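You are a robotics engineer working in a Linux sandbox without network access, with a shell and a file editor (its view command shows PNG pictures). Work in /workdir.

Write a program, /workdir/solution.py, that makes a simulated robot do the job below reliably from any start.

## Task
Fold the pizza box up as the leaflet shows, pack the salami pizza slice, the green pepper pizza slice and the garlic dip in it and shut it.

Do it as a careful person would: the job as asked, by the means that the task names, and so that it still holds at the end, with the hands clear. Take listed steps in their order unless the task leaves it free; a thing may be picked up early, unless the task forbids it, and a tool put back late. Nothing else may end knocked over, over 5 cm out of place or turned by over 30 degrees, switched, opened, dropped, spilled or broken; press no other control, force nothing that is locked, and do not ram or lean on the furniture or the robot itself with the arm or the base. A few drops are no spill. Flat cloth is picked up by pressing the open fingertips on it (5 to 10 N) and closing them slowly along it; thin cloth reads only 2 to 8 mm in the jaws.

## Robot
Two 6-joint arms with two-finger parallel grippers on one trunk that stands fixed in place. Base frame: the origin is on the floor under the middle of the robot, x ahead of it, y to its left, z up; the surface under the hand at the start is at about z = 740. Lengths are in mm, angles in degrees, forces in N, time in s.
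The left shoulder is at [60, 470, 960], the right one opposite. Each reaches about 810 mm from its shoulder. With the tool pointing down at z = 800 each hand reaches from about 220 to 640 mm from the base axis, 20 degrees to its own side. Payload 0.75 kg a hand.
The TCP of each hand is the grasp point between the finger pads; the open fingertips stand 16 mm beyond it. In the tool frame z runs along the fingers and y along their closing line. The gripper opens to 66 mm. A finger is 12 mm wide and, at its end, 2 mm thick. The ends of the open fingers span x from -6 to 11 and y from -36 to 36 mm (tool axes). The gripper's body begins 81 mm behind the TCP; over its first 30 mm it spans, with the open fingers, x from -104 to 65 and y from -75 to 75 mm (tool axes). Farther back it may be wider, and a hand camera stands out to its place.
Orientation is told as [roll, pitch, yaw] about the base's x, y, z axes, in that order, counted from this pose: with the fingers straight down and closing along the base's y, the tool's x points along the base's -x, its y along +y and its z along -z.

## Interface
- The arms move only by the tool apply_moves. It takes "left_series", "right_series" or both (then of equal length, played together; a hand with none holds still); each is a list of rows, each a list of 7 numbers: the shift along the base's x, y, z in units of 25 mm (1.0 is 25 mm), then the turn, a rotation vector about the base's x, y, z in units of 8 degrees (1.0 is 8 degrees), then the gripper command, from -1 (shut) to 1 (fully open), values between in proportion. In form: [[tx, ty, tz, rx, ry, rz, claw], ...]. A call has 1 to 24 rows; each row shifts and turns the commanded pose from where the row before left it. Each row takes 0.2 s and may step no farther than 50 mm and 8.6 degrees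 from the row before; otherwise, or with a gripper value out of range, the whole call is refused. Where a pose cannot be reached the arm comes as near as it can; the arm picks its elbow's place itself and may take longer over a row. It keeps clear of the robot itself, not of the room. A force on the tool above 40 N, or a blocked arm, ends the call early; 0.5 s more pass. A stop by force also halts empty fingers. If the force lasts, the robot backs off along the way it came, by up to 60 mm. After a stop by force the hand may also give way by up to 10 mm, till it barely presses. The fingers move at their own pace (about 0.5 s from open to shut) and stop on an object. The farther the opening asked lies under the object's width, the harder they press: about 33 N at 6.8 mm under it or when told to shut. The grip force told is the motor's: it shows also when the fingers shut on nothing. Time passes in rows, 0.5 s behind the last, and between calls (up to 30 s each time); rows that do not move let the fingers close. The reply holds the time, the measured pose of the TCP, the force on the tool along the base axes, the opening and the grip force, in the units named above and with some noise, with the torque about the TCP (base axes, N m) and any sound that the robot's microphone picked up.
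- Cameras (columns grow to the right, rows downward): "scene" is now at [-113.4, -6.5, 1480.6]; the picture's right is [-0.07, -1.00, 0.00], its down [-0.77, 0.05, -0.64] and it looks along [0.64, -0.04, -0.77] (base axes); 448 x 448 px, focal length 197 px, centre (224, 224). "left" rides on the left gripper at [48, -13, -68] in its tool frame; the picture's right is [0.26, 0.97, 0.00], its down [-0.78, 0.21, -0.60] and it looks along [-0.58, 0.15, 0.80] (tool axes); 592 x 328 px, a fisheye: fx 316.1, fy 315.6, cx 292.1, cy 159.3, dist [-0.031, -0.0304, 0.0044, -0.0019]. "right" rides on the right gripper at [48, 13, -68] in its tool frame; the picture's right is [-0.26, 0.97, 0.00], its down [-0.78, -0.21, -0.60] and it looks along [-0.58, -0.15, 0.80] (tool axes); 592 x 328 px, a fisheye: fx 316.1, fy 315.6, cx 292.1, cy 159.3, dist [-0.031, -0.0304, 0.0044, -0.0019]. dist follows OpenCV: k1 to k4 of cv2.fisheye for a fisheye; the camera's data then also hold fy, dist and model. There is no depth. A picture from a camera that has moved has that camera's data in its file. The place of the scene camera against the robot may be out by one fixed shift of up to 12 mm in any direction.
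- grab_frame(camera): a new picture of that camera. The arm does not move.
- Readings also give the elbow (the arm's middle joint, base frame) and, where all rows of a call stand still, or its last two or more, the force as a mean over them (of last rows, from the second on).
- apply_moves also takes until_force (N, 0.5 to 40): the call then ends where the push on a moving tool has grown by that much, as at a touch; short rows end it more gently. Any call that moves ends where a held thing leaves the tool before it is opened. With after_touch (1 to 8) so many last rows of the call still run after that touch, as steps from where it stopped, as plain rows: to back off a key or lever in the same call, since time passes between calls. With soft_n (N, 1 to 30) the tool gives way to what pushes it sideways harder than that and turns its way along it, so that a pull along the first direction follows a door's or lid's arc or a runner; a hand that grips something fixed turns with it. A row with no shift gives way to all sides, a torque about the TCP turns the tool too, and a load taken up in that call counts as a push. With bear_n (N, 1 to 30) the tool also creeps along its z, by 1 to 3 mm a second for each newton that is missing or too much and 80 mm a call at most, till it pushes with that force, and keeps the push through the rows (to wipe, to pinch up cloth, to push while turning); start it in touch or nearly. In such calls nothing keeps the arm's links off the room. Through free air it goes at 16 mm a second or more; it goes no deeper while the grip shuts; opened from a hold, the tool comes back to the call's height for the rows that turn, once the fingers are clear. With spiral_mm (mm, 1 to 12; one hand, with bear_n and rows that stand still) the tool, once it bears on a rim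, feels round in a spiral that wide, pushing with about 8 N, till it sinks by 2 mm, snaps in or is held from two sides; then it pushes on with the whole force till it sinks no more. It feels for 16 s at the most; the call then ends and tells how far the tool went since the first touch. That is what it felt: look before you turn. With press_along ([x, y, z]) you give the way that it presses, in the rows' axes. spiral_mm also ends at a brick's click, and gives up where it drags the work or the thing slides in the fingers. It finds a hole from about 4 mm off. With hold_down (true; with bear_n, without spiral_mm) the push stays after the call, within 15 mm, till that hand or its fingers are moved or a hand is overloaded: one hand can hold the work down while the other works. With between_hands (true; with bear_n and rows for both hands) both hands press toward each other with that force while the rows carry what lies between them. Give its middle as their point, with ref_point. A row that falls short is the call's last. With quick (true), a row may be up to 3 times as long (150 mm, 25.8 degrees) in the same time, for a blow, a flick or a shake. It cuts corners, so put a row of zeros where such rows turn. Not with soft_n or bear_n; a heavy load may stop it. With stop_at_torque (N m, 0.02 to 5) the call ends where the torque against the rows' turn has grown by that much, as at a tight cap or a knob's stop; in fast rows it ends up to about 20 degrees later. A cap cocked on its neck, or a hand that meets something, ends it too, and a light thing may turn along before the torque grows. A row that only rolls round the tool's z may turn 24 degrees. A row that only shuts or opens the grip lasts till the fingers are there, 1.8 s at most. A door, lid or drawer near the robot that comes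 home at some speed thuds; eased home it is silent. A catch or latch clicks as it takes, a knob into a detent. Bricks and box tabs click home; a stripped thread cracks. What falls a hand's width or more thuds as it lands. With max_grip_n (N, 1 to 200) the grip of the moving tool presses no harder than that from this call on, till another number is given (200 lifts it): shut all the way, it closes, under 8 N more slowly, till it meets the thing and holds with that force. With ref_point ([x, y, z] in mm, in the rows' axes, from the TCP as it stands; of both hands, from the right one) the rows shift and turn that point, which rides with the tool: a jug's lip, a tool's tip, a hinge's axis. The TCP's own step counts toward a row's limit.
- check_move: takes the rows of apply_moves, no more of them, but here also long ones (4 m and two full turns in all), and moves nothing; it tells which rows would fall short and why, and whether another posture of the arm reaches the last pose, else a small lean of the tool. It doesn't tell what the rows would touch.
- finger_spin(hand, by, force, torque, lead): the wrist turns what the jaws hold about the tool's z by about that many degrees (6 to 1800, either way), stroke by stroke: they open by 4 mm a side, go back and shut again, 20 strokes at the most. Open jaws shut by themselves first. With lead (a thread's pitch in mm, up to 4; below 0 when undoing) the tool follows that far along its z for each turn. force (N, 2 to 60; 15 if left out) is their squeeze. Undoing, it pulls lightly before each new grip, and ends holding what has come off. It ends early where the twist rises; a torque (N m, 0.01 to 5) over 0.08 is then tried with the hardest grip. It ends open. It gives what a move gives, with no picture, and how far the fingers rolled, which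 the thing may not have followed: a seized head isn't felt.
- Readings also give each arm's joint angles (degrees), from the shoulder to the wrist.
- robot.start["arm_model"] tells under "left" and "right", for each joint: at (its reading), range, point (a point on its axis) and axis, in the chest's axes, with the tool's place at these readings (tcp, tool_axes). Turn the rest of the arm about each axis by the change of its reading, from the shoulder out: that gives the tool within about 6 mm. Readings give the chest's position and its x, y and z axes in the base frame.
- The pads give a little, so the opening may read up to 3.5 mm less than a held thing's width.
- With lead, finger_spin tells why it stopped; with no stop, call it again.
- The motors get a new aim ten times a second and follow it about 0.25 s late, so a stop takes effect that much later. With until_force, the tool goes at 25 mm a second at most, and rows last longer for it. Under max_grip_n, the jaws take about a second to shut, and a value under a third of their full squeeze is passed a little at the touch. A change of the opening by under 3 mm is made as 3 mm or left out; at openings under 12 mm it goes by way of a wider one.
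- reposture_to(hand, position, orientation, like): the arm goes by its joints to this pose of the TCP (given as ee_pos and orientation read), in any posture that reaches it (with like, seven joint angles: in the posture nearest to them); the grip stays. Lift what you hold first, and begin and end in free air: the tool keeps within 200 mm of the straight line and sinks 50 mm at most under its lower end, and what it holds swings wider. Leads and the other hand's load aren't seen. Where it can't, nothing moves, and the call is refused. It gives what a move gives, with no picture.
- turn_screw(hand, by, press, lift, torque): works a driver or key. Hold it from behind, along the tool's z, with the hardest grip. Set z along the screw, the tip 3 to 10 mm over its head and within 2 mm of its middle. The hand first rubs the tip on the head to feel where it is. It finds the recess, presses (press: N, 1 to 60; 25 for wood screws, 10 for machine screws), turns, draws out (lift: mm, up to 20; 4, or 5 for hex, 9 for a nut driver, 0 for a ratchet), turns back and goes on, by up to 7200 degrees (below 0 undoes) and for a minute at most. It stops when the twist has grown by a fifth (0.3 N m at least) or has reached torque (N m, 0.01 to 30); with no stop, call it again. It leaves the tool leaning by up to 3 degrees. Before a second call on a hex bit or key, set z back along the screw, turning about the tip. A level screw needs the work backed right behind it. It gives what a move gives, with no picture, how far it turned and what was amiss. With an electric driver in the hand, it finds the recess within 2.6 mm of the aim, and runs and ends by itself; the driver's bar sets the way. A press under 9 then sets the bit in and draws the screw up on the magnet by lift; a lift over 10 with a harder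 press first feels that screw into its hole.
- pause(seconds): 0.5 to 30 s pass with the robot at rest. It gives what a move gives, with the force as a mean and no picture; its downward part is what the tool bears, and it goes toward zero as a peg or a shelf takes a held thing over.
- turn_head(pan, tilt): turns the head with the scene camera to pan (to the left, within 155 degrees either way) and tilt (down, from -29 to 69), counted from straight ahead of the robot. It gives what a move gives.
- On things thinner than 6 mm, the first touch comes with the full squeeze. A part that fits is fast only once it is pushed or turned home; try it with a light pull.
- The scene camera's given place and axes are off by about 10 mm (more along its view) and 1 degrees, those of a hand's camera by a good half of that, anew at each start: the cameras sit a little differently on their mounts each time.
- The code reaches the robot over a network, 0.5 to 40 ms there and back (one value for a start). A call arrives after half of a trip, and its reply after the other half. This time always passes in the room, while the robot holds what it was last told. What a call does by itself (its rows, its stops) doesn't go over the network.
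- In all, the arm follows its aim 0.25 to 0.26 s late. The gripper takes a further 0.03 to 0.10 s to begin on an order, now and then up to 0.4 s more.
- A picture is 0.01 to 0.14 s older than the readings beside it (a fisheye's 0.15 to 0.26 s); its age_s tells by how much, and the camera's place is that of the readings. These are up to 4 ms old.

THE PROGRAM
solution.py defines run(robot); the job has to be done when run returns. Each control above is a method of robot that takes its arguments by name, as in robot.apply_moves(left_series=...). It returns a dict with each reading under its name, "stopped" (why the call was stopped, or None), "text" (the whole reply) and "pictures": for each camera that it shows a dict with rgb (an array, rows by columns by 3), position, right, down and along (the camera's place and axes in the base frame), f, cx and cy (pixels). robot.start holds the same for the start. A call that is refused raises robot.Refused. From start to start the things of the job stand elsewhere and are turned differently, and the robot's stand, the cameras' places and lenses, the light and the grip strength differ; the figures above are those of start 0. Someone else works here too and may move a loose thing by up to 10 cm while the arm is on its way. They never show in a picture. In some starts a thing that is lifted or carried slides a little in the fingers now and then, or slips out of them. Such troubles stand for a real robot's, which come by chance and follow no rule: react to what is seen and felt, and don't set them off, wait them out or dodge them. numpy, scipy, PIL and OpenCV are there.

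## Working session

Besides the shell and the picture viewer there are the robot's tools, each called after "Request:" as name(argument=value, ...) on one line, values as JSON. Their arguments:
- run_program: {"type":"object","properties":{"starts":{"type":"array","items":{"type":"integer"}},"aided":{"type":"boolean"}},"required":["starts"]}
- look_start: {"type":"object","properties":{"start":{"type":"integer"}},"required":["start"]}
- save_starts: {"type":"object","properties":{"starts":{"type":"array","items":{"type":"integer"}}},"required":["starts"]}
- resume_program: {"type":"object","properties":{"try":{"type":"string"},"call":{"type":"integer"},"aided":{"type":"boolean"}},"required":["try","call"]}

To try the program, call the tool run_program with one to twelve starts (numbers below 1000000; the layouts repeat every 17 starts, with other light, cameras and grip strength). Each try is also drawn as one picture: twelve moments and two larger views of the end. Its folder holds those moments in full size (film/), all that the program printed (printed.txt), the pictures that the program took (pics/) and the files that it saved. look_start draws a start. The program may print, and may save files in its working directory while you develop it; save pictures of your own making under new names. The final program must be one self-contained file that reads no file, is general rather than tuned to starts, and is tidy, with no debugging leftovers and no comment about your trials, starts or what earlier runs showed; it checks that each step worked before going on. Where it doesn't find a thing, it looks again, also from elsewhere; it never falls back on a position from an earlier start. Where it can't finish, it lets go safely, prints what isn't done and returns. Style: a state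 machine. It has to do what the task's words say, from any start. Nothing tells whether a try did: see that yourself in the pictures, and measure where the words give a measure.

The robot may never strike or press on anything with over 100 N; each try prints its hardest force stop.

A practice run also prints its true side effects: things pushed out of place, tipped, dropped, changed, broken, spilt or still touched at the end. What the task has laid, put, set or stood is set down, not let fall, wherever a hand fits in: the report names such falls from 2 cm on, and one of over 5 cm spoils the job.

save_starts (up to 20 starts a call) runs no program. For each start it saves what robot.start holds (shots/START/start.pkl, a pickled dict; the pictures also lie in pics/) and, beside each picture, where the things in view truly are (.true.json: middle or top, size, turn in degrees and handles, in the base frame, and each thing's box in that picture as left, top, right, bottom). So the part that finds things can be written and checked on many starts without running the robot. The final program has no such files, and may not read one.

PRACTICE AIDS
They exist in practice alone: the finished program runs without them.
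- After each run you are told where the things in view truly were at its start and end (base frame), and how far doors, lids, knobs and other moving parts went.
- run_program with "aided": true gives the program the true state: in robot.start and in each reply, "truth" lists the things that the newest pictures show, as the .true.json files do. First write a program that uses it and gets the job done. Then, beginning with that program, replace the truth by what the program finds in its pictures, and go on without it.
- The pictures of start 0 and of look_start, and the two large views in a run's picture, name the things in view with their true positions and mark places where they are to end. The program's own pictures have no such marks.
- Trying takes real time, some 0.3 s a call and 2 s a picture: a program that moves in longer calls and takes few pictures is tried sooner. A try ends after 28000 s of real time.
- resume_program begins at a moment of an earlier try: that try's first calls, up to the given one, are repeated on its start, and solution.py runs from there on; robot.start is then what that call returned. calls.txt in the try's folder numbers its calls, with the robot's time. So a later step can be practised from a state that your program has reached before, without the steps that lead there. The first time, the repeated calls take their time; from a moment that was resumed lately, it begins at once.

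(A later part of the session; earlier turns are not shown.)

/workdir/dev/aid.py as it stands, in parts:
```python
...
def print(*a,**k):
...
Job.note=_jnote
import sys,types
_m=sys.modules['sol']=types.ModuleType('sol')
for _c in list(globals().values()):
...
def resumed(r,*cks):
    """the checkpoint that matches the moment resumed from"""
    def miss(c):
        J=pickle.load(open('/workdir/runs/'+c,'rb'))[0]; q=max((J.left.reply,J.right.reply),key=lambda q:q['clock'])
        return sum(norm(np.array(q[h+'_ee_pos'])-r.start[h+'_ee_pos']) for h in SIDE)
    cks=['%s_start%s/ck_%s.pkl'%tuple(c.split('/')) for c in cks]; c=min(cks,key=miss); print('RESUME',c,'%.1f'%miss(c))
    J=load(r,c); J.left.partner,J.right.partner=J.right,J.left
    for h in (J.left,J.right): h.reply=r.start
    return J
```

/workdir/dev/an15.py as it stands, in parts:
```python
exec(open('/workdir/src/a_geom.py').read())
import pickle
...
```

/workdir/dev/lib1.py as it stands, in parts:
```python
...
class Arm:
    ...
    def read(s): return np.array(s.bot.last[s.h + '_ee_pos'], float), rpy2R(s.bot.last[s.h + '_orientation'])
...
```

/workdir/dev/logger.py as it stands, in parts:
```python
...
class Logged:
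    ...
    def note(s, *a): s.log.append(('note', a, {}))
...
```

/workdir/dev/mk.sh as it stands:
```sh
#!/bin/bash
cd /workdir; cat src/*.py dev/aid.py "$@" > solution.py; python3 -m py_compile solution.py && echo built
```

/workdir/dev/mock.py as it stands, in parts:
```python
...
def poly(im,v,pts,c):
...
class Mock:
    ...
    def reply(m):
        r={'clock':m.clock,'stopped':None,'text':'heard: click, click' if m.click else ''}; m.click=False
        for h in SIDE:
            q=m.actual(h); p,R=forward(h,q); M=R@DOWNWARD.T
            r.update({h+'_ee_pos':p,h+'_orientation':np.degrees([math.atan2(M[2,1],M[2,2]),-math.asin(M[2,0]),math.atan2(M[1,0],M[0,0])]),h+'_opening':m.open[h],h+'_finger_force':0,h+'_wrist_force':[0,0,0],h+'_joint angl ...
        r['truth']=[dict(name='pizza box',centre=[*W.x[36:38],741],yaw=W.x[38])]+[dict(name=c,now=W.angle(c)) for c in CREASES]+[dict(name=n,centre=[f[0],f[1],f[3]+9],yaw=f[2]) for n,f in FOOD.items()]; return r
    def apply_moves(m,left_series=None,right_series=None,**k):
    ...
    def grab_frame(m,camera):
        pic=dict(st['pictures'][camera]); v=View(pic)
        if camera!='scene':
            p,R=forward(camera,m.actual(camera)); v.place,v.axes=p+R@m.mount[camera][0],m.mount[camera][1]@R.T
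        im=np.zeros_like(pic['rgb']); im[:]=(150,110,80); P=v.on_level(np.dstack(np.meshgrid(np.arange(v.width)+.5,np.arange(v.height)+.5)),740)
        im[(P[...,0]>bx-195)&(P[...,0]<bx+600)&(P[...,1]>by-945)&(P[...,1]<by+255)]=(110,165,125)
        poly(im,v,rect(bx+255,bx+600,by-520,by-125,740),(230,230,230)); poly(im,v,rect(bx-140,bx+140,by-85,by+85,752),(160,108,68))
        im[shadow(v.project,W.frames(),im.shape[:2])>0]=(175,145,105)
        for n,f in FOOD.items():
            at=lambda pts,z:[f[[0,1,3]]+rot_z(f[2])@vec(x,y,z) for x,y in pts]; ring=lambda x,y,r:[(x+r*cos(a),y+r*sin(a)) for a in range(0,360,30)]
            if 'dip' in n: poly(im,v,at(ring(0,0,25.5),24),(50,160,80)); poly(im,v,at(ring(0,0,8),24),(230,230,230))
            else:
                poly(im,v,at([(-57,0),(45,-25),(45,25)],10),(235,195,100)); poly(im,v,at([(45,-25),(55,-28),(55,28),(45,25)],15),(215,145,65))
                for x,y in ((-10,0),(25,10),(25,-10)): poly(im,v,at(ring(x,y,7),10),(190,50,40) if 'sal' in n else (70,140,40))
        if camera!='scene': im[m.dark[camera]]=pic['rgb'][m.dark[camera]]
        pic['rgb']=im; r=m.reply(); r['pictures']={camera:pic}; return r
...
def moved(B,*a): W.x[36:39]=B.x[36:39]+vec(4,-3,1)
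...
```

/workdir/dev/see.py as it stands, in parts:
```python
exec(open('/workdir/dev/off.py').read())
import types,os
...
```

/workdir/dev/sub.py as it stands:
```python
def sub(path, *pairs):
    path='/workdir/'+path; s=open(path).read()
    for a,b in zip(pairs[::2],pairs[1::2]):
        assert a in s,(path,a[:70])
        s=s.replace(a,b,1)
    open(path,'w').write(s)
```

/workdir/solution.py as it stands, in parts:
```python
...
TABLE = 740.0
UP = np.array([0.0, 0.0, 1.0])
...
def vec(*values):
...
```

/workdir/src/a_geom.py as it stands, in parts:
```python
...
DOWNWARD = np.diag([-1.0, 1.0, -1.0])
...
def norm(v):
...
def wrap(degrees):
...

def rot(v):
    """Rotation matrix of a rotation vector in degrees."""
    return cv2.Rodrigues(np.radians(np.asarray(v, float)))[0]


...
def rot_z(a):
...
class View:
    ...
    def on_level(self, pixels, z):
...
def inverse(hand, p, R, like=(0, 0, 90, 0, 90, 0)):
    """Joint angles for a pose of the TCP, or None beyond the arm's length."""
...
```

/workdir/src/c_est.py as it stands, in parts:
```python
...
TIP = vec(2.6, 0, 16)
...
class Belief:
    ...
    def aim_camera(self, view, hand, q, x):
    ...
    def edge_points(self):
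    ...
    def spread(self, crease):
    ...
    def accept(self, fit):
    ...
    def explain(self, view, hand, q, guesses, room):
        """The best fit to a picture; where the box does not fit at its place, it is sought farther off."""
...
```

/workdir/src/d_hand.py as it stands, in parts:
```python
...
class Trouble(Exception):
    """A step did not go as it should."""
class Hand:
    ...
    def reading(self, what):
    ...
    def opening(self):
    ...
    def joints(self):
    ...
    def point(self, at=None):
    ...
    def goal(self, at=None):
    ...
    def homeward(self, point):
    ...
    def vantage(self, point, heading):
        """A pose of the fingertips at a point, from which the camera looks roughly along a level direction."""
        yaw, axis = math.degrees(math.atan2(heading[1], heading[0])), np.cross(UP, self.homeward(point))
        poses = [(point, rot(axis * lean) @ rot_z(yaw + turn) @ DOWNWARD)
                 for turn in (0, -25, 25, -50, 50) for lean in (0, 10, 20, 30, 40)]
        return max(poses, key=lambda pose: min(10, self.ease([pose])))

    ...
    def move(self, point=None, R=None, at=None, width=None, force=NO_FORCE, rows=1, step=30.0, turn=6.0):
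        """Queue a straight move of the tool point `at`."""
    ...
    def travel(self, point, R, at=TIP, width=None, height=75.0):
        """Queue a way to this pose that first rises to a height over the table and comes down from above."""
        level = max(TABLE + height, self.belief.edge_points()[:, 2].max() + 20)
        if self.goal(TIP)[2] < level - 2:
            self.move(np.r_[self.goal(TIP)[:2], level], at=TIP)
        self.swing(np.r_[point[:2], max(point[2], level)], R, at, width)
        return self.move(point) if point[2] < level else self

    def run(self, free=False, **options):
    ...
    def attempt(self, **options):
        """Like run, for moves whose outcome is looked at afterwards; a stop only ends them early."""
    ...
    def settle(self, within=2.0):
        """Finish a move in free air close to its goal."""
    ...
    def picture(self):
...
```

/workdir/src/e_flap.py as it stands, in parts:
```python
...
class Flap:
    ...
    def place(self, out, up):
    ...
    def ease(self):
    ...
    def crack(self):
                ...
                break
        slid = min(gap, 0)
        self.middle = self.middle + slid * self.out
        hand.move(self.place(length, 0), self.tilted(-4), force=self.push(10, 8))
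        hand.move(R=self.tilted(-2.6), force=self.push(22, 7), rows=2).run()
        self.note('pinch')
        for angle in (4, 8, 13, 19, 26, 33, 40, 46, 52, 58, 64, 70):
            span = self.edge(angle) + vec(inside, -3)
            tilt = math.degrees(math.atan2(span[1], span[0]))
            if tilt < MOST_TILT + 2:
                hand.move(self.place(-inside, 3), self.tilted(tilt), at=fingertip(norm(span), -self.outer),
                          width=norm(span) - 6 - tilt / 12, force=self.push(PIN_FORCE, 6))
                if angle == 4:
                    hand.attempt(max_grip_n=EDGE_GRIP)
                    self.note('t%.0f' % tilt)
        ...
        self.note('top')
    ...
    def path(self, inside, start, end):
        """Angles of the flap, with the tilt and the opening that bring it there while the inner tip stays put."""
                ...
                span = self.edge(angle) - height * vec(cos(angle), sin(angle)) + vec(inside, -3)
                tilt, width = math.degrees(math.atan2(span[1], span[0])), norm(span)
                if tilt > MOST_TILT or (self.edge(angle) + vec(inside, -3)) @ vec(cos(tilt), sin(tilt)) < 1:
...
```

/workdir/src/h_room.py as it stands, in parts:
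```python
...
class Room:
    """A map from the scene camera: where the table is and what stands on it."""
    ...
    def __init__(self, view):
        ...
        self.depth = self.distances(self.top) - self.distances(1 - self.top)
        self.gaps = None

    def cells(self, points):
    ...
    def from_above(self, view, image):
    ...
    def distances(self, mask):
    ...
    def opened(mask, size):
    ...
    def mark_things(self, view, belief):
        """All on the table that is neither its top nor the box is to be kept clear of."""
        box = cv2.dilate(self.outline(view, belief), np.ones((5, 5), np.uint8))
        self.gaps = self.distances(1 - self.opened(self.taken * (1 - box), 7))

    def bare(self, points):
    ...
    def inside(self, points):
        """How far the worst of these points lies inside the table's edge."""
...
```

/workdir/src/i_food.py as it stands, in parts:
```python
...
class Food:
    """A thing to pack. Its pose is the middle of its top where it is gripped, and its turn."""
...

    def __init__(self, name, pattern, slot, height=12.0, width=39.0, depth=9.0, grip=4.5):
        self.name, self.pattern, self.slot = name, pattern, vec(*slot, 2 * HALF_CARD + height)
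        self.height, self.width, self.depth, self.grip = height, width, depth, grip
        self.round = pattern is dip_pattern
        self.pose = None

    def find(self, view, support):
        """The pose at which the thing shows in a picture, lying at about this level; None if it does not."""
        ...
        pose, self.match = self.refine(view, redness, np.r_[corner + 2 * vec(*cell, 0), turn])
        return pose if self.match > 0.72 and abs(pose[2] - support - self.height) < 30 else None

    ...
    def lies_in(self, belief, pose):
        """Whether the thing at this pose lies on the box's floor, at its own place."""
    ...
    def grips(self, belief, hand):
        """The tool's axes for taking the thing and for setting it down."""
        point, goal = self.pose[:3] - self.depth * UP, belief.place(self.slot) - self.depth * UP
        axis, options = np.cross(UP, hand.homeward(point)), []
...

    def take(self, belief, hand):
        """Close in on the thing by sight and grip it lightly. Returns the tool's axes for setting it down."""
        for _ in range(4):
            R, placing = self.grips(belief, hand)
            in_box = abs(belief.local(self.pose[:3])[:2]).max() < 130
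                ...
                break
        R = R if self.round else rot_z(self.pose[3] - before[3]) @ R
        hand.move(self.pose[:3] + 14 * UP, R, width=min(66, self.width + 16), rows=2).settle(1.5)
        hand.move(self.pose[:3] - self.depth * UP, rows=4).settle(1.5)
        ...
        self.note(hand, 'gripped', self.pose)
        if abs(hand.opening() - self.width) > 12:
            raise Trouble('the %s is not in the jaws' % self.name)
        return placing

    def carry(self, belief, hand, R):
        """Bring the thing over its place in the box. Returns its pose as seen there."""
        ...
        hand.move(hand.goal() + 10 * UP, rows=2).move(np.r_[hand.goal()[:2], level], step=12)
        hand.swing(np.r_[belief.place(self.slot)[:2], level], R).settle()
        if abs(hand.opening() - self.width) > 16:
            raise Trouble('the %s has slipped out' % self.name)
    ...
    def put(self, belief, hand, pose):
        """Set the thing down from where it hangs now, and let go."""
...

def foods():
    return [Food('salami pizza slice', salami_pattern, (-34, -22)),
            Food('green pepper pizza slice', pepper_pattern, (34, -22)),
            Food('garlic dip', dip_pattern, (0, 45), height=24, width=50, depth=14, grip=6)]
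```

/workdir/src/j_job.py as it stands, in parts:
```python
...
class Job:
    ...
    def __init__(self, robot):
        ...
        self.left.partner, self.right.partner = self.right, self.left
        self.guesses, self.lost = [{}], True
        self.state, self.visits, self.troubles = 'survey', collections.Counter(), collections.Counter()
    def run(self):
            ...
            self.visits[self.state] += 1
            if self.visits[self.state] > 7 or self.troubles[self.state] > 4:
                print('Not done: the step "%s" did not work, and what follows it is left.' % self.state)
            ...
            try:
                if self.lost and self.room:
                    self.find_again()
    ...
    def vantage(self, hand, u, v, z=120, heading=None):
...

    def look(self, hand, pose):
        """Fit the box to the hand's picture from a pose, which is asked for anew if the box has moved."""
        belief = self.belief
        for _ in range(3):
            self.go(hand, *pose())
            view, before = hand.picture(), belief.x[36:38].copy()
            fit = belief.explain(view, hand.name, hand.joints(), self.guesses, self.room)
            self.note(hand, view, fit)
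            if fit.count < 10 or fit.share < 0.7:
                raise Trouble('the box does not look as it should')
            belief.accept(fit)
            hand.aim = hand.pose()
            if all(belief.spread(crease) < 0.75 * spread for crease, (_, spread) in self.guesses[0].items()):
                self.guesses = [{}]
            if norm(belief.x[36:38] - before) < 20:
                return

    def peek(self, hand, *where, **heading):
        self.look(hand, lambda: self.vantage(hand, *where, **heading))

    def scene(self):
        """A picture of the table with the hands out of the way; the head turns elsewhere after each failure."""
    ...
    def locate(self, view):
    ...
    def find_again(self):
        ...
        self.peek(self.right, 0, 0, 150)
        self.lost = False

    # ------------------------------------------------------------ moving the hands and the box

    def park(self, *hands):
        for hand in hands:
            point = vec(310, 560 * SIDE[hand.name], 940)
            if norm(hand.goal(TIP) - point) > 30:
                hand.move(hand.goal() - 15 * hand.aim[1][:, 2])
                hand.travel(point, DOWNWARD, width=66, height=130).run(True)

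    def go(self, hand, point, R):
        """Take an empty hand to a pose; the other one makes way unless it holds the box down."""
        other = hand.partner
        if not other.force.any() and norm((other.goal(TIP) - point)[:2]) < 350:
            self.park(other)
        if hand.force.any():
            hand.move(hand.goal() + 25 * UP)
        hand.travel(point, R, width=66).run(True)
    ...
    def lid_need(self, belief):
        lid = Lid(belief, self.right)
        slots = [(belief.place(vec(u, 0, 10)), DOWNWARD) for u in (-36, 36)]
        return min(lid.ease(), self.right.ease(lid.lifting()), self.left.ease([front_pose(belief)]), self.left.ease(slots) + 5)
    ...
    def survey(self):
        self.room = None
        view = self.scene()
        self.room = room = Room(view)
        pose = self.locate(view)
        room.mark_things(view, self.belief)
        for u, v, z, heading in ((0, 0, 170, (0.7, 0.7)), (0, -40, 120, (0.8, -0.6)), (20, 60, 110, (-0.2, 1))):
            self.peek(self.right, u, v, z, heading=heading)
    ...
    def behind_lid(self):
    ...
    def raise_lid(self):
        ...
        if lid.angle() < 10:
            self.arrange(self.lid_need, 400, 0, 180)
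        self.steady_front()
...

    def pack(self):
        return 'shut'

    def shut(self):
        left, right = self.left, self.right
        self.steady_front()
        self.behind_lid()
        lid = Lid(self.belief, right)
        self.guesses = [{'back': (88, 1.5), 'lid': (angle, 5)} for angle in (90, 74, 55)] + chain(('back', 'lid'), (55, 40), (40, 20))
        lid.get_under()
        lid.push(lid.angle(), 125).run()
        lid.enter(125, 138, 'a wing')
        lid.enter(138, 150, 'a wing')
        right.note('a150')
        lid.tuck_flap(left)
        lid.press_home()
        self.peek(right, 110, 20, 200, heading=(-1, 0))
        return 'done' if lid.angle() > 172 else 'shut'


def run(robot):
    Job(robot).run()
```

```bash
cd /workdir && cat > /tmp/ed.py <<'EOF'
import sys; sys.path.insert(0,'/workdir/dev')
from sub import sub
sub('src/i_food.py',
"slot, height=12.0,","slot, likeness, height=12.0,",
"self.height, self.width, self.depth, self.grip = height, width, depth, grip","self.likeness, self.height, self.width, self.depth, self.grip = likeness, height, width, depth, grip",
"self.match > 0.72","self.match > self.likeness",
"(-34, -22))","(-34, -22), 0.82, height=13.5, depth=10.5)","(34, -22))","(34, -22), 0.68)","(0, 45),","(0, 45), 0.75,",
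"        self.pose = None\n","        self.pose = self.taking = self.placing = None\n",
''' Returns the tool's axes for setting it down."""''','"""',
"R, placing = self.grips","R, self.placing = self.grips",
"""        R = R if self.round else rot_z(self.pose[3] - before[3]) @ R
        hand.move(self.pose[:3] + 14 * UP, R,""","""        self.taking = R if self.round else rot_z(self.pose[3] - before[3]) @ R
        hand.move(self.pose[:3] + 14 * UP, self.taking,""",
"""        if abs(hand.opening() - self.width) > 12:
            raise Trouble('the %s is not in the jaws' % self.name)
        return placing

    def carry(self, belief, hand, R):""","""        if not self.held(hand):
            raise Trouble('the %s is not in the jaws' % self.name)

    def held(self, hand):
        return -20 < hand.opening() - self.width < 12

    def carry(self, belief, hand):""",
"""level], R).settle()
        if abs(hand.opening() - self.width) > 16:""","""level], self.placing).settle()
        if not self.held(hand):""",
"""

def foods():""","""
    def put_back(self, hand):
        if self.held(hand):
            hand.travel(self.pose[:3] - self.depth * UP, self.taking).attempt()


def foods():""")
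sub('src/h_room.py',
"        self.gaps = None\n","        self.gaps = self.board = None\n",
"""        self.gaps = self.distances(1 - self.opened(self.taken * (1 - box), 7))
""","""        things = self.opened(self.taken * (1 - box), 7)
        wood = things * (self.from_above(view, view.warmth) > 0.07)
        if not wood.any():
            raise Trouble('the food is not in view')
        self.gaps = self.distances(1 - things)
        self.board = self.CORNER + self.CELL * np.median(cv2.findNonZero(wood).reshape(-1, 2), 0)
""")
sub('src/j_job.py',
"self.guesses, self.lost = [{}], True","self.guesses, self.lost, self.foods = [{}], True, foods()",
'''    def look(self, hand, pose):
        """Fit the box to the hand's picture from a pose, which is asked for anew if the box has moved."""
        belief = self.belief
        for _ in range(3):
            self.go(hand, *pose())
            view, before = hand.picture(), belief.x[36:38].copy()
            fit = belief.explain(view, hand.name, hand.joints(), self.guesses, self.room)
            self.note(hand, view, fit)
            if fit.count < 10 or fit.share < 0.7:
                raise Trouble('the box does not look as it should')
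            belief.accept(fit)
            hand.aim = hand.pose()
            if all(belief.spread(crease) < 0.75 * spread for crease, (_, spread) in self.guesses[0].items()):
                self.guesses = [{}]
            if norm(belief.x[36:38] - before) < 20:
                return

    def peek(self, hand, *where, **heading):
        self.look(''','''    def glance(self, hand):
        """Fit the box to the hand's picture."""
        belief, view = self.belief, hand.picture()
        fit = belief.explain(view, hand.name, hand.joints(), self.guesses, self.room)
        self.note(hand, view, fit)
        if fit.count < 10 or fit.share < 0.7:
            raise Trouble('the box does not look as it should')
        belief.accept(fit)
        belief.aim_camera(view, hand.name, hand.joints(), belief.x)
        hand.aim = hand.pose()
        if all(belief.spread(crease) < 0.75 * spread for crease, (_, spread) in self.guesses[0].items()):
            self.guesses = [{}]
        return view

    def look(self, hand, pose):
        """A glance from a pose, which is asked for anew if the box has moved."""
        for _ in range(3):
            self.go(hand, *pose())
            before, view = self.belief.x[36:38].copy(), self.glance(hand)
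            if norm(self.belief.x[36:38] - before) < 20:
                break
        return view

    def peek(self, hand, *where, **heading):
        return self.look(''',
'''        self.lost = False

    # ---''','''        self.lost = False

    def seek(self, food):
        """Look for a thing where it was seen last, or on the board, and then ever farther round that place."""
        middle = self.room.board + self.room.offset if food.pose is None else food.pose[:2]
        for step in sorted(itertools.product(range(-270, 271, 90), range(-440, 441, 110)), key=norm):
            x, y = middle + step
            pose = self.left.vantage(vec(max(x, 275), y + 90, TABLE + 130), vec(0, -1, 0))
            if x > 200 and self.room.inside(vec(x, y)) > 0 and self.left.ease([pose]) > 2:
                self.go(self.left, *pose)
                found = food.find(self.left.picture(), TABLE + 8)
                food.note(self.left, 'seek', found)
                if found is not None:
                    food.pose = found
                    return
        raise Trouble('the %s is not to be found' % food.name)

    # ---''',
"""        self.room = room = Room(view)
        pose = self.locate(view)
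        room.mark_things(view, self.belief)
""","""        self.room = room = Room(view)
        pose = self.locate(view)
        room.mark_things(view, self.belief)
""",
"if self.lost and self.room:","if self.lost and self.state != 'survey':",
"        self.room = None\n        view = self.scene()","        view = self.scene()",
"""    def pack(self):
        return 'shut'
""","""    def pack(self):
        belief, left = self.belief, self.left
        view = self.peek(left, 0, -110, 135, heading=(0, 1))
        for food in self.foods:
            pose = food.find(view, TABLE + 3)
            food.note(left, 'in box', pose)
            if pose is None or not food.lies_in(belief, pose):
                break
        else:
            return 'shut'
        self.seek(food)
        self.behind_lid()
        food.take(belief, left)
        try:
            pose = food.carry(belief, left)
            self.glance(self.right)
            food.put(belief, left, pose)
        except Trouble:
            food.put_back(left)
            raise
        return 'pack'
""",
"self.visits[self.state] > 7","self.visits[self.state] > 9")
sub('dev/aid.py',"import sys,types\n","""def _dnote(f,H,tag,pose):
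    r=H.robot; t=r.now.get(f.name); B=H.belief; o=''
    if t:
        c=vec(*t['centre'])+(0 if f.round else rot_z(t['yaw'])@vec(17.5,0,0)); c[2]=t['foot_top_z'][0]+f.height
        b=r.T['pizza box']; l=(c-vec(*b['centre']))@rot_z(b['yaw'])
        o='true uv %.0f,%.0f y%.0f foot %.0f tilt %.0f'%(l[0],l[1],wrap(t['yaw']-b['yaw']+90),t['foot_top_z'][0]-740,t['tilt'])
        if pose is not None: o+=' err %.0f,%.0f,%.1f,%.0f'%(*(pose[:3]-c),0 if f.round else wrap(pose[3]-t['yaw']))
    print('  #%d %s %s m%.2f tip z%.1f w%.0f/%.1f'%(r.n,f.name[:3],tag,f.match,H.point(TIP)[2]-740,H.opening(),H.reading('finger_force')),o)
Food.note=_dnote
import sys,types
""",
"J.left.partner,J.right.partner=J.right,J.left\n","J.left.partner,J.right.partner=J.right,J.left; J.foods=foods()\n")
sub('dev/mock.py',"yaw=f[2]) for n,f","yaw=f[2],tilt=0,foot_top_z=[f[3],0]) for n,f",
"""                for x,y in ((-10,0),(25,10),(25,-10)): poly(im,v,at(ring(x,y,7),10),(190,50,40) if 'sal' in n else (70,140,40))""",
"""                Q=(v.on_level(np.dstack(np.meshgrid(np.arange(v.width)+.5,np.arange(v.height)+.5)),f[3]+12.5)-f[[0,1,3]])@rot_z(f[2])
                im[abs((salami_pattern if 'sal' in n else pepper_pattern)(Q[...,0]-17.5,Q[...,1]))>.5]=(190,50,40) if 'sal' in n else (70,140,40)""")
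EOF
python3 /tmp/ed.py && dev/mk.sh && python3 dev/mock.py 0 10 && sed -n '/== pack/,$p' /tmp/mock/log.txt | cut -c1-130 | head -70
```

```text
built
92 wi-=95

== pack CK 554 t=1171 404,17,741 y181 t0 fr=90 to=88 in=92 ba=42 fl=84 si+=90 fe+=92 be+=92 wi+=95 si-=90 fe-=92 be-=92 wi-=95
 #558 look l n86 0.99 s0.7 at 404,16,181 off -0,-1,0.1 z-0.2 
  #558 sal in box m0.97 tip z135.0 w66/0.0 true uv -236,-204 y179 foot 12 tilt 0 err 3,-1,-4.7,-0
  #561 sal seek m0.99 tip z130.0 w66/0.0 true uv -236,-204 y179 foot 12 tilt 0 err 1,-4,-3.4,0
 #564 look r n58 0.98 s0.4 at 403,16,181 off -1,-1,0.0 z-0.2 ba=37~2(42) li=6~3(0)
pack: the left hand cannot reach [634. 226. 957.]
 #573 look r n62 0.97 s1.1 at 405,18,181 off 1,1,0.1 z-0.2 ba=39~2(42) li=5~3(0)
== pack CK 573 t=1203 404,17,741 y181 t0 fr=90 to=88 in=92 ba=42 fl=84 si+=90 fe+=92 be+=92 wi+=95 si-=90 fe-=92 be-=92 wi-=95
 #577 look l n87 0.99 s0.7 at 404,16,181 off -0,-1,0.1 z-0.2 
  #577 sal in box m0.97 tip z134.7 w66/0.0 true uv -236,-204 y179 foot 12 tilt 0 err 3,-1,-4.6,0
  #580 sal seek m0.99 tip z130.0 w66/0.0 true uv -236,-204 y179 foot 12 tilt 0 err 1,-3,-3.8,-0
 #583 look r n57 0.98 s0.3 at 404,16,181 off -0,-1,-0.1 z-0.2 ba=39~2(42) li=4~3(0)
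pack: the left hand cannot reach [634. 226. 957.]
 #592 look r n63 1.00 s1.2 at 405,16,181 off 1,-1,0.1 z-0.2 ba=41~2(42) li=3~3(0)
== pack CK 592 t=1239 404,17,741 y181 t0 fr=90 to=88 in=92 ba=42 fl=84 si+=90 fe+=92 be+=92 wi+=95 si-=90 fe-=92 be-=92 wi-=95
 #596 look l n85 0.99 s0.4 at 404,16,181 off -0,-1,-0.0 z-0.3 
  #596 sal in box m0.97 tip z134.8 w66/0.0 true uv -236,-204 y179 foot 12 tilt 0 err 4,-1,-4.9,0
  #599 sal seek m0.99 tip z130.0 w66/0.0 true uv -236,-204 y179 foot 12 tilt 0 err 1,-3,-2.7,0
 #602 look r n58 0.98 s0.5 at 404,16,181 off -0,-1,-0.2 z-0.3 ba=40~2(42) li=2~3(0)
pack: the left hand cannot reach [634. 227. 957.]
 #611 look r n63 1.00 s1.1 at 404,16,181 off 0,-1,-0.0 z-0.3 ba=42~2(42) li=1~3(0)
== pack CK 611 t=1275 404,17,741 y181 t0 fr=90 to=88 in=92 ba=42 fl=84 si+=90 fe+=92 be+=92 wi+=95 si-=90 fe-=92 be-=92 wi-=95
 #615 look l n85 0.99 s0.3 at 404,16,181 off 0,-1,-0.1 z-0.3 
  #615 sal in box m0.97 tip z134.6 w66/0.0 true uv -236,-204 y179 foot 12 tilt 0 err 3,-2,-4.3,0
  #618 sal seek m0.99 tip z130.0 w66/0.0 true uv -236,-204 y179 foot 12 tilt 0 err 1,-4,-4.5,0
 #621 look r n57 0.98 s0.5 at 404,15,181 off -0,-2,-0.2 z-0.3 ba=41~2(42) li=1~3(0)
pack: the left hand cannot reach [634. 226. 957.]
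 #630 look r n63 1.00 s1.0 at 405,17,181 off 1,-0,-0.2 z-0.3 ba=42~2(42) li=0~3(0)
== pack CK 630 t=1311 404,17,741 y181 t0 fr=90 to=88 in=92 ba=42 fl=84 si+=90 fe+=92 be+=92 wi+=95 si-=90 fe-=92 be-=92 wi-=95
 #634 look l n87 0.99 s0.4 at 404,16,181 off 0,-1,-0.1 z-0.3 
  #634 sal in box m0.97 tip z134.7 w66/0.0 true uv -236,-204 y179 foot 12 tilt 0 err 5,-2,-5.1,-0
  #637 sal seek m0.99 tip z130.0 w66/0.0 true uv -236,-204 y179 foot 12 tilt 0 err 2,-4,-4.7,-0
 #640 look r n58 0.98 s0.4 at 404,15,181 off 0,-2,-0.3 z-0.3 ba=42~2(42) li=0~3(0)
pack: the left hand cannot reach [635. 226. 957.]
Not done: the step "pack" did not work, and what follows it is left.
END t=1344 real=67 404,17,741 y181 t0 fr=90 to=88 in=92 ba=42 fl=84 si+=90 fe+=92 be+=92 wi+=95 si-=90 fe-=92 be-=92 wi-=95
```

```bash
cd /workdir && cat > /tmp/ed.py <<'EOF'
import sys; sys.path.insert(0,'/workdir/dev')
from sub import sub
sub('src/d_hand.py',
'''        """Queue a way to this pose that first rises to a height over the table and comes down from above."""
        level = max(TABLE + height, self.belief.edge_points()[:, 2].max() + 20)
''','''        """Queue a way to this pose that first rises over the table and the card near it, and comes down from above."""
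        card, way = self.belief.edge_points(), np.linspace(self.goal(TIP), point, 20)
        near = np.linalg.norm(card[:, None, :2] - way[:, :2], axis=2).min(1) < 190
        level = np.max(card[near, 2] + 20, initial=TABLE + height)
''')
EOF
python3 /tmp/ed.py && dev/mk.sh && python3 dev/mock.py 0 1 && sed -n '/== pack/,$p' /tmp/mock/log.txt | grep -v "in box\|look" | cut -c1-110 | head -50
```

```text
built


== pack CK 554 t=1170 404,17,741 y181 t0 fr=90 to=88 in=92 ba=42 fl=84 si+=90 fe+=92 be+=92 wi+=95 si-=90 fe-=
  #561 sal seek m0.99 tip z130.0 w66/0.0 true uv -236,-204 y179 foot 12 tilt 0 err 2,-4,-4.8,0
  #568 sal hover m0.99 tip z48.7 w66/0.0 true uv -236,-204 y179 foot 12 tilt 0 err -1,-2,-2.7,-0
  #571 sal gripped m0.99 tip z12.3 w37/0.0 true uv -236,-204 y179 foot 12 tilt 0 err -1,-2,-2.7,-0
  #575 sal held m0.99 tip z68.8 w37/0.0 true uv -31,-24 y-0 foot 69 tilt 0 err -1,-2,-1.9,0
  #579 sal set m0.99 tip z4.5 w37/0.0 true uv -34,-22 y0 foot 5 tilt 0
== pack CK 580 t=1212 404,17,741 y181 t0 fr=90 to=88 in=92 ba=42 fl=84 si+=90 fe+=92 be+=92 wi+=95 si-=90 fe-=
  #586 gre seek m0.97 tip z129.9 w66/0.0 true uv -149,-240 y-1 foot 12 tilt 0 err 0,-2,-0.3,0
  #592 gre hover m0.97 tip z51.7 w66/0.0 true uv -149,-240 y-1 foot 12 tilt 0 err -0,-2,0.0,0
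  #595 gre gripped m0.97 tip z15.0 w37/0.0 true uv -149,-240 y-1 foot 12 tilt 0 err -0,-2,0.0,0
  #598 gre held m0.97 tip z68.6 w37/0.0 true uv 34,-22 y-0 foot 66 tilt 0 err -1,-2,-0.1,0
  #602 gre set m0.97 tip z6.0 w37/0.0 true uv 34,-22 y-0 foot 3 tilt 0
== pack CK 603 t=1238 404,17,741 y181 t0 fr=90 to=88 in=92 ba=42 fl=84 si+=90 fe+=92 be+=92 wi+=95 si-=90 fe-=
  #609 gar seek m0.39 tip z129.9 w66/0.0 true uv -54,-225 y179 foot 12 tilt 0
  #612 gar seek m0.99 tip z130.1 w66/0.0 true uv -54,-225 y179 foot 12 tilt 0 err 0,-4,-2.4,0
  #618 gar hover m0.99 tip z61.5 w66/0.0 true uv -54,-225 y179 foot 12 tilt 0 err 1,-2,-2.9,0
  #621 gar gripped m0.99 tip z19.1 w50/0.0 true uv -54,-225 y179 foot 12 tilt 0 err 1,-2,-2.9,0
pack: the left hand cannot reach [406. -29. 832.]
== pack CK 631 t=1276 404,17,741 y181 t0 fr=90 to=88 in=92 ba=42 fl=84 si+=90 fe+=92 be+=92 wi+=95 si-=90 fe-=
  #638 gar seek m0.99 tip z130.1 w66/0.0 true uv -54,-225 y179 foot 3 tilt 0 err 1,-3,-2.4,0
  #644 gar hover m0.99 tip z52.6 w66/0.0 true uv -54,-225 y179 foot 3 tilt 0 err 1,-2,-3.0,0
  #647 gar gripped m0.99 tip z9.9 w50/0.0 true uv -54,-225 y179 foot 3 tilt 0 err 1,-2,-3.0,0
pack: the left hand cannot reach [407. -29. 832.]
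== pack CK 657 t=1320 404,17,741 y181 t0 fr=90 to=88 in=92 ba=42 fl=84 si+=90 fe+=92 be+=92 wi+=95 si-=90 fe-=
  #664 gar seek m0.99 tip z130.1 w66/0.0 true uv -54,-225 y179 foot 3 tilt 0 err 1,-4,-3.1,0
  #670 gar hover m0.99 tip z51.9 w66/0.0 true uv -54,-225 y179 foot 3 tilt 0 err 1,-2,-2.9,0
  #673 gar gripped m0.99 tip z10.0 w50/0.0 true uv -54,-225 y179 foot 3 tilt 0 err 1,-2,-2.9,0
pack: the left hand cannot reach [407. -29. 832.]
== pack CK 683 t=1365 404,17,741 y181 t0 fr=90 to=88 in=92 ba=42 fl=84 si+=90 fe+=92 be+=92 wi+=95 si-=90 fe-=
  #690 gar seek m0.99 tip z130.2 w66/0.0 true uv -54,-225 y179 foot 3 tilt 0 err 1,-3,-2.4,0
  #696 gar hover m0.99 tip z52.6 w66/0.0 true uv -54,-225 y179 foot 3 tilt 0 err 2,-2,-3.1,0
  #699 gar gripped m0.99 tip z9.8 w50/0.0 true uv -54,-225 y179 foot 3 tilt 0 err 2,-2,-3.1,0
pack: the left hand cannot reach [407. -30. 832.]
== pack CK 709 t=1410 404,17,741 y181 t0 fr=90 to=88 in=92 ba=42 fl=84 si+=90 fe+=92 be+=92 wi+=95 si-=90 fe-=
  #716 gar seek m0.99 tip z130.2 w66/0.0 true uv -54,-225 y179 foot 3 tilt 0 err 2,-4,-2.7,0
  #722 gar hover m0.99 tip z52.3 w66/0.0 true uv -54,-225 y179 foot 3 tilt 0 err 2,-2,-3.0,0
  #725 gar gripped m0.99 tip z10.0 w50/0.0 true uv -54,-225 y179 foot 3 tilt 0 err 2,-2,-3.0,0
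pack: the left hand cannot reach [407. -30. 832.]
Not done: the step "pack" did not work, and what follows it is left.
END t=1451 real=73 404,17,741 y181 t0 fr=90 to=88 in=92 ba=42 fl=84 si+=90 fe+=92 be+=92 wi+=95 si-=90 fe-=92 
```

```bash
cd /workdir && cat > /tmp/ed.py <<'EOF'
import sys; sys.path.insert(0,'/workdir/dev')
from sub import sub
s=open('/workdir/src/i_food.py').read()
a=s.index("        point, goal = self.pose[:3] - self.depth * UP, belief"); b=s.index("    def take(")
s=s[:a]+'''        def leaning(point, turn, lean):
            R = rot(np.cross(UP, hand.homeward(point)) * lean) @ rot_z(turn) @ DOWNWARD
            return [(point - self.depth * UP, R), (np.r_[point[:2], TABLE + 82], R)]

        start, goal, options = self.pose[:3], belief.place(self.slot), []
        for lean, flip in itertools.product((0, 3, 6, 9, 12, 16, 22, 30), (180, 0)):
            if self.round:
                last, swing = belief.x[38] + flip, bearing(hand.homeward(goal)) - bearing(hand.homeward(start))
                options.append((leaning(start, last - swing, lean), leaning(goal, last, lean)))
            else:
                options += [(leaning(start, self.pose[3] + flip, lean), leaning(goal, belief.x[38] - 90 + flip, other))
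                            for other in (0, 3, 6)]
        taking, placing = max(options, key=lambda pair: min(2, *map(hand.ease, pair)))
        return taking[0][1], placing[0][1]

'''+s[b:]
open('/workdir/src/i_food.py','w').write(s.replace('depth=14,','depth=13,'))
sub('src/a_geom.py',"def rot(v):","def bearing(v):\n    return math.degrees(math.atan2(v[1], v[0]))\n\n\ndef rot(v):")
sub('src/d_hand.py',"math.degrees(math.atan2(heading[1], heading[0]))","bearing(heading)")
s=open('/workdir/src/e_flap.py').read().replace("math.degrees(math.atan2(span[1], span[0]))\n","bearing(span)\n").replace("math.degrees(math.atan2(span[1], span[0])),","bearing(span),"); open('/workdir/src/e_flap.py','w').write(s)
sub('src/j_job.py',"slots = [(belief.place(vec(u, 0, 10)), DOWNWARD) for u in (-36, 36)]","slots = [(belief.place(food.slot + 60 * UP), DOWNWARD) for food in self.foods if not food.round]",
"self.lid_need, 400, 0, 180","self.lid_need, 400, 20, 180")
EOF
python3 /tmp/ed.py && dev/mk.sh && (python3 dev/mock.py 0 1 && sed -n '/== pack/,$p' /tmp/mock/log.txt | grep -v "in box\|look\|seek\|hover\|held\|gripped" | cut -c1-110 | head -24;  python3 dev/mock.py 2 1 && sed -n '/== pack/,$p' /tmp/mock/log.txt | grep -v "in box\|look\|seek\|hover\|held\|gripped\|guide\| a1" | cut -c1-110 | head -24)
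```

```text
built


== pack CK 554 t=1169 419,-3,741 y181 t0 fr=90 to=88 in=92 ba=42 fl=84 si+=90 fe+=92 be+=92 wi+=95 si-=90 fe-=
  #579 sal set m0.99 tip z4.4 w37/0.0 true uv -34,-22 y-0 foot 5 tilt 0
== pack CK 580 t=1211 419,-3,741 y181 t0 fr=90 to=88 in=92 ba=42 fl=84 si+=90 fe+=92 be+=92 wi+=95 si-=90 fe-=
pack: the left hand cannot reach [455.  14. 894.]
== pack CK 589 t=1228 419,-3,741 y181 t0 fr=90 to=88 in=92 ba=42 fl=84 si+=90 fe+=92 be+=92 wi+=95 si-=90 fe-=
  #612 gre set m0.97 tip z6.2 w37/0.0 true uv 34,-22 y-0 foot 3 tilt 0
== pack CK 613 t=1264 419,-3,741 y181 t0 fr=90 to=88 in=92 ba=42 fl=84 si+=90 fe+=92 be+=92 wi+=95 si-=90 fe-=
  #638 gar set m0.96 tip z13.6 w50/0.0 true uv 1,45 y154 foot 5 tilt 0
== pack CK 639 t=1296 419,-3,741 y181 t0 fr=90 to=88 in=92 ba=42 fl=84 si+=90 fe+=92 be+=92 wi+=95 si-=90 fe-=
pack: the left hand cannot reach [419. -47. 928.]
withdrawing: the left hand cannot reach [417. -44. 935.]
withdrawing: the left hand cannot reach [417. -44. 935.]
withdrawing: the left hand cannot reach [417. -44. 935.]
== pack CK 650 t=1315 419,-3,741 y181 t0 fr=90 to=88 in=92 ba=42 fl=84 si+=90 fe+=92 be+=92 wi+=95 si-=90 fe-=
== shut CK 654 t=1325 419,-3,741 y181 t0 fr=90 to=88 in=92 ba=42 fl=84 si+=90 fe+=92 be+=92 wi+=95 si-=90 fe-=
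  #668 a150 p3,-5,105 F0,0,0 w0/0 419,-3,741 y181 t0 fr=90 to=88 in=92 ba=42 fl=84 si+=90 fe+=92 be+=92 wi+=95
  #671 guide p3,-70,83 F0,0,0 w24/0 419,-3,741 y181 t0 fr=90 to=88 in=92 ba=42 fl=84 si+=90 fe+=92 be+=92 wi+=
  #672 a163 p3,-12,79 F0,0,0 w0/0 419,-3,741 y181 t0 fr=90 to=88 in=92 ba=42 fl=84 si+=90 fe+=92 be+=92 wi+=95
  #673 guide p3,-71,73 F0,0,0 w24/0 419,-3,741 y181 t0 fr=90 to=88 in=92 ba=42 fl=84 si+=90 fe+=92 be+=92 wi+=
  #674 a166 p3,-13,73 F0,0,0 w0/0 419,-3,741 y181 t0 fr=90 to=88 in=92 ba=42 fl=84 si+=90 fe+=92 be+=92 wi+=95
  #675 guide p3,-72,64 F0,0,0 w24/0 419,-3,741 y181 t0 fr=90 to=88 in=92 ba=42 fl=84 si+=90 fe+=92 be+=92 wi+=
  #676 a170 p3,-13,66 F0,0,0 w0/0 419,-3,741 y181 t0 fr=90 to=88 in=92 ba=42 fl=84 si+=90 fe+=92 be+=92 wi+=95
  #678 a174 p2,-13,60 F0,0,0 w0/0 419,-3,741 y181 t0 fr=90 to=88 in=92 ba=88 li=90 fl=84 si+=90 fe+=92 be+=92 
  #679 down p1,10,22 F0,0,0 w0/0 419,-3,741 y181 t0 fr=90 to=88 in=92 ba=88 li=90 fl=84 si+=90 fe+=92 be+=92 w


== pack CK 507 t=1063 404,17,741 y181 t0 fr=90 to=88 in=92 ba=42 fl=84 si+=90 fe+=92 be+=92 wi+=95 si-=90 fe-=
  #532 sal set m0.99 tip z5.6 w37/0.0 true uv -34,-23 y-0 foot 5 tilt 0
== pack CK 533 t=1104 404,17,741 y181 t0 fr=90 to=88 in=92 ba=42 fl=84 si+=90 fe+=92 be+=92 wi+=95 si-=90 fe-=
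  #555 gre set m0.97 tip z5.9 w37/0.0 true uv 33,-23 y-0 foot 3 tilt 0
== pack CK 556 t=1131 404,17,741 y181 t0 fr=90 to=88 in=92 ba=42 fl=84 si+=90 fe+=92 be+=92 wi+=95 si-=90 fe-=
  #581 gar set m0.98 tip z13.3 w50/0.0 true uv 0,45 y166 foot 5 tilt 0
== pack CK 582 t=1164 404,17,741 y181 t0 fr=90 to=88 in=92 ba=42 fl=84 si+=90 fe+=92 be+=92 wi+=95 si-=90 fe-=
pack: the left hand cannot reach [406. -29. 929.]
withdrawing: the left hand cannot reach [406. -27. 932.]
withdrawing: the left hand cannot reach [406. -27. 932.]
withdrawing: the left hand cannot reach [406. -27. 932.]
pack: the left hand cannot reach [405. -26. 936.]
withdrawing: the left hand cannot reach [406. -27. 932.]
withdrawing: the left hand cannot reach [406. -27. 932.]
withdrawing: the left hand cannot reach [406. -27. 932.]
pack: the left hand cannot reach [405. -26. 936.]
withdrawing: the left hand cannot reach [406. -27. 932.]
withdrawing: the left hand cannot reach [406. -27. 932.]
withdrawing: the left hand cannot reach [406. -27. 932.]
pack: the left hand cannot reach [405. -26. 936.]
withdrawing: the left hand cannot reach [406. -27. 932.]
withdrawing: the left hand cannot reach [406. -27. 932.]
withdrawing: the left hand cannot reach [406. -27. 932.]
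pack: the left hand cannot reach [405. -26. 936.]
```

```bash
cd /workdir && cat > /tmp/ed.py <<'EOF'
import sys; sys.path.insert(0,'/workdir/dev')
from sub import sub
sub('src/d_hand.py',
"""            self.move(np.r_[self.goal(TIP)[:2], level], at=TIP)
        self.swing(np.r_[point[:2], max(point[2], level)], R, at, width)
        return self.move(point) if point[2] < level else self
""","""            self.move(*self.leaning_out(np.r_[self.goal(TIP)[:2], level], self.aim[1], TIP), at=TIP)
        self.swing(*self.leaning_out(np.r_[point[:2], max(point[2], level)], R, at), at, width)
        return self.move(point, R) if point[2] < level else self

    def leaning_out(self, point, R, at):
        \"\"\"A pose, with the tool leaning as far outward as the arm's length asks for.\"\"\"
        axis = np.cross(UP, self.homeward(point))
        for lean in range(0, 41, 4):
            leaning = rot(axis * lean) @ R
            q = inverse(self.name, point - leaning @ at, leaning)
            if q is not None and q[2] > 15:
                return point, leaning
        return point, R
""")
EOF
python3 /tmp/ed.py && dev/mk.sh && for k in 0 2; do python3 dev/mock.py $k 1 >/dev/null; grep -v "^ " /tmp/mock/log.txt | cut -c1-60 | tail -9; done
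```

```text
built
== crease flap CK 452 t=977 424,-23,741 y174 t0 fr=90 to=88 
== raise_lid CK 503 t=1058 424,-23,741 y174 t0 fr=90 to=88 i
== raise_lid CK 536 t=1126 419,-3,741 y181 t0 fr=90 to=88 in
== pack CK 554 t=1169 419,-3,741 y181 t0 fr=90 to=88 in=92 b
== pack CK 580 t=1211 419,-3,741 y181 t0 fr=90 to=88 in=92 b
== pack CK 603 t=1238 419,-3,741 y181 t0 fr=90 to=88 in=92 b
== pack CK 629 t=1270 419,-3,741 y181 t0 fr=90 to=88 in=92 b
== shut CK 632 t=1276 419,-3,741 y181 t0 fr=90 to=88 in=92 b
END t=1353 real=66 419,-3,741 y181 t0 fr=90 to=88 in=92 ba=8
== crease flap CK 405 t=868 424,-23,741 y174 t0 fr=90 to=88 
== raise_lid CK 456 t=951 424,-23,741 y174 t0 fr=90 to=88 in
== raise_lid CK 489 t=1020 404,17,741 y181 t0 fr=90 to=88 in
== pack CK 507 t=1063 404,17,741 y181 t0 fr=90 to=88 in=92 b
== pack CK 533 t=1104 404,17,741 y181 t0 fr=90 to=88 in=92 b
== pack CK 556 t=1131 404,17,741 y181 t0 fr=90 to=88 in=92 b
== pack CK 582 t=1164 404,17,741 y181 t0 fr=90 to=88 in=92 b
== shut CK 585 t=1169 404,17,741 y181 t0 fr=90 to=88 in=92 b
END t=1247 real=59 404,17,741 y181 t0 fr=90 to=88 in=92 ba=8
```

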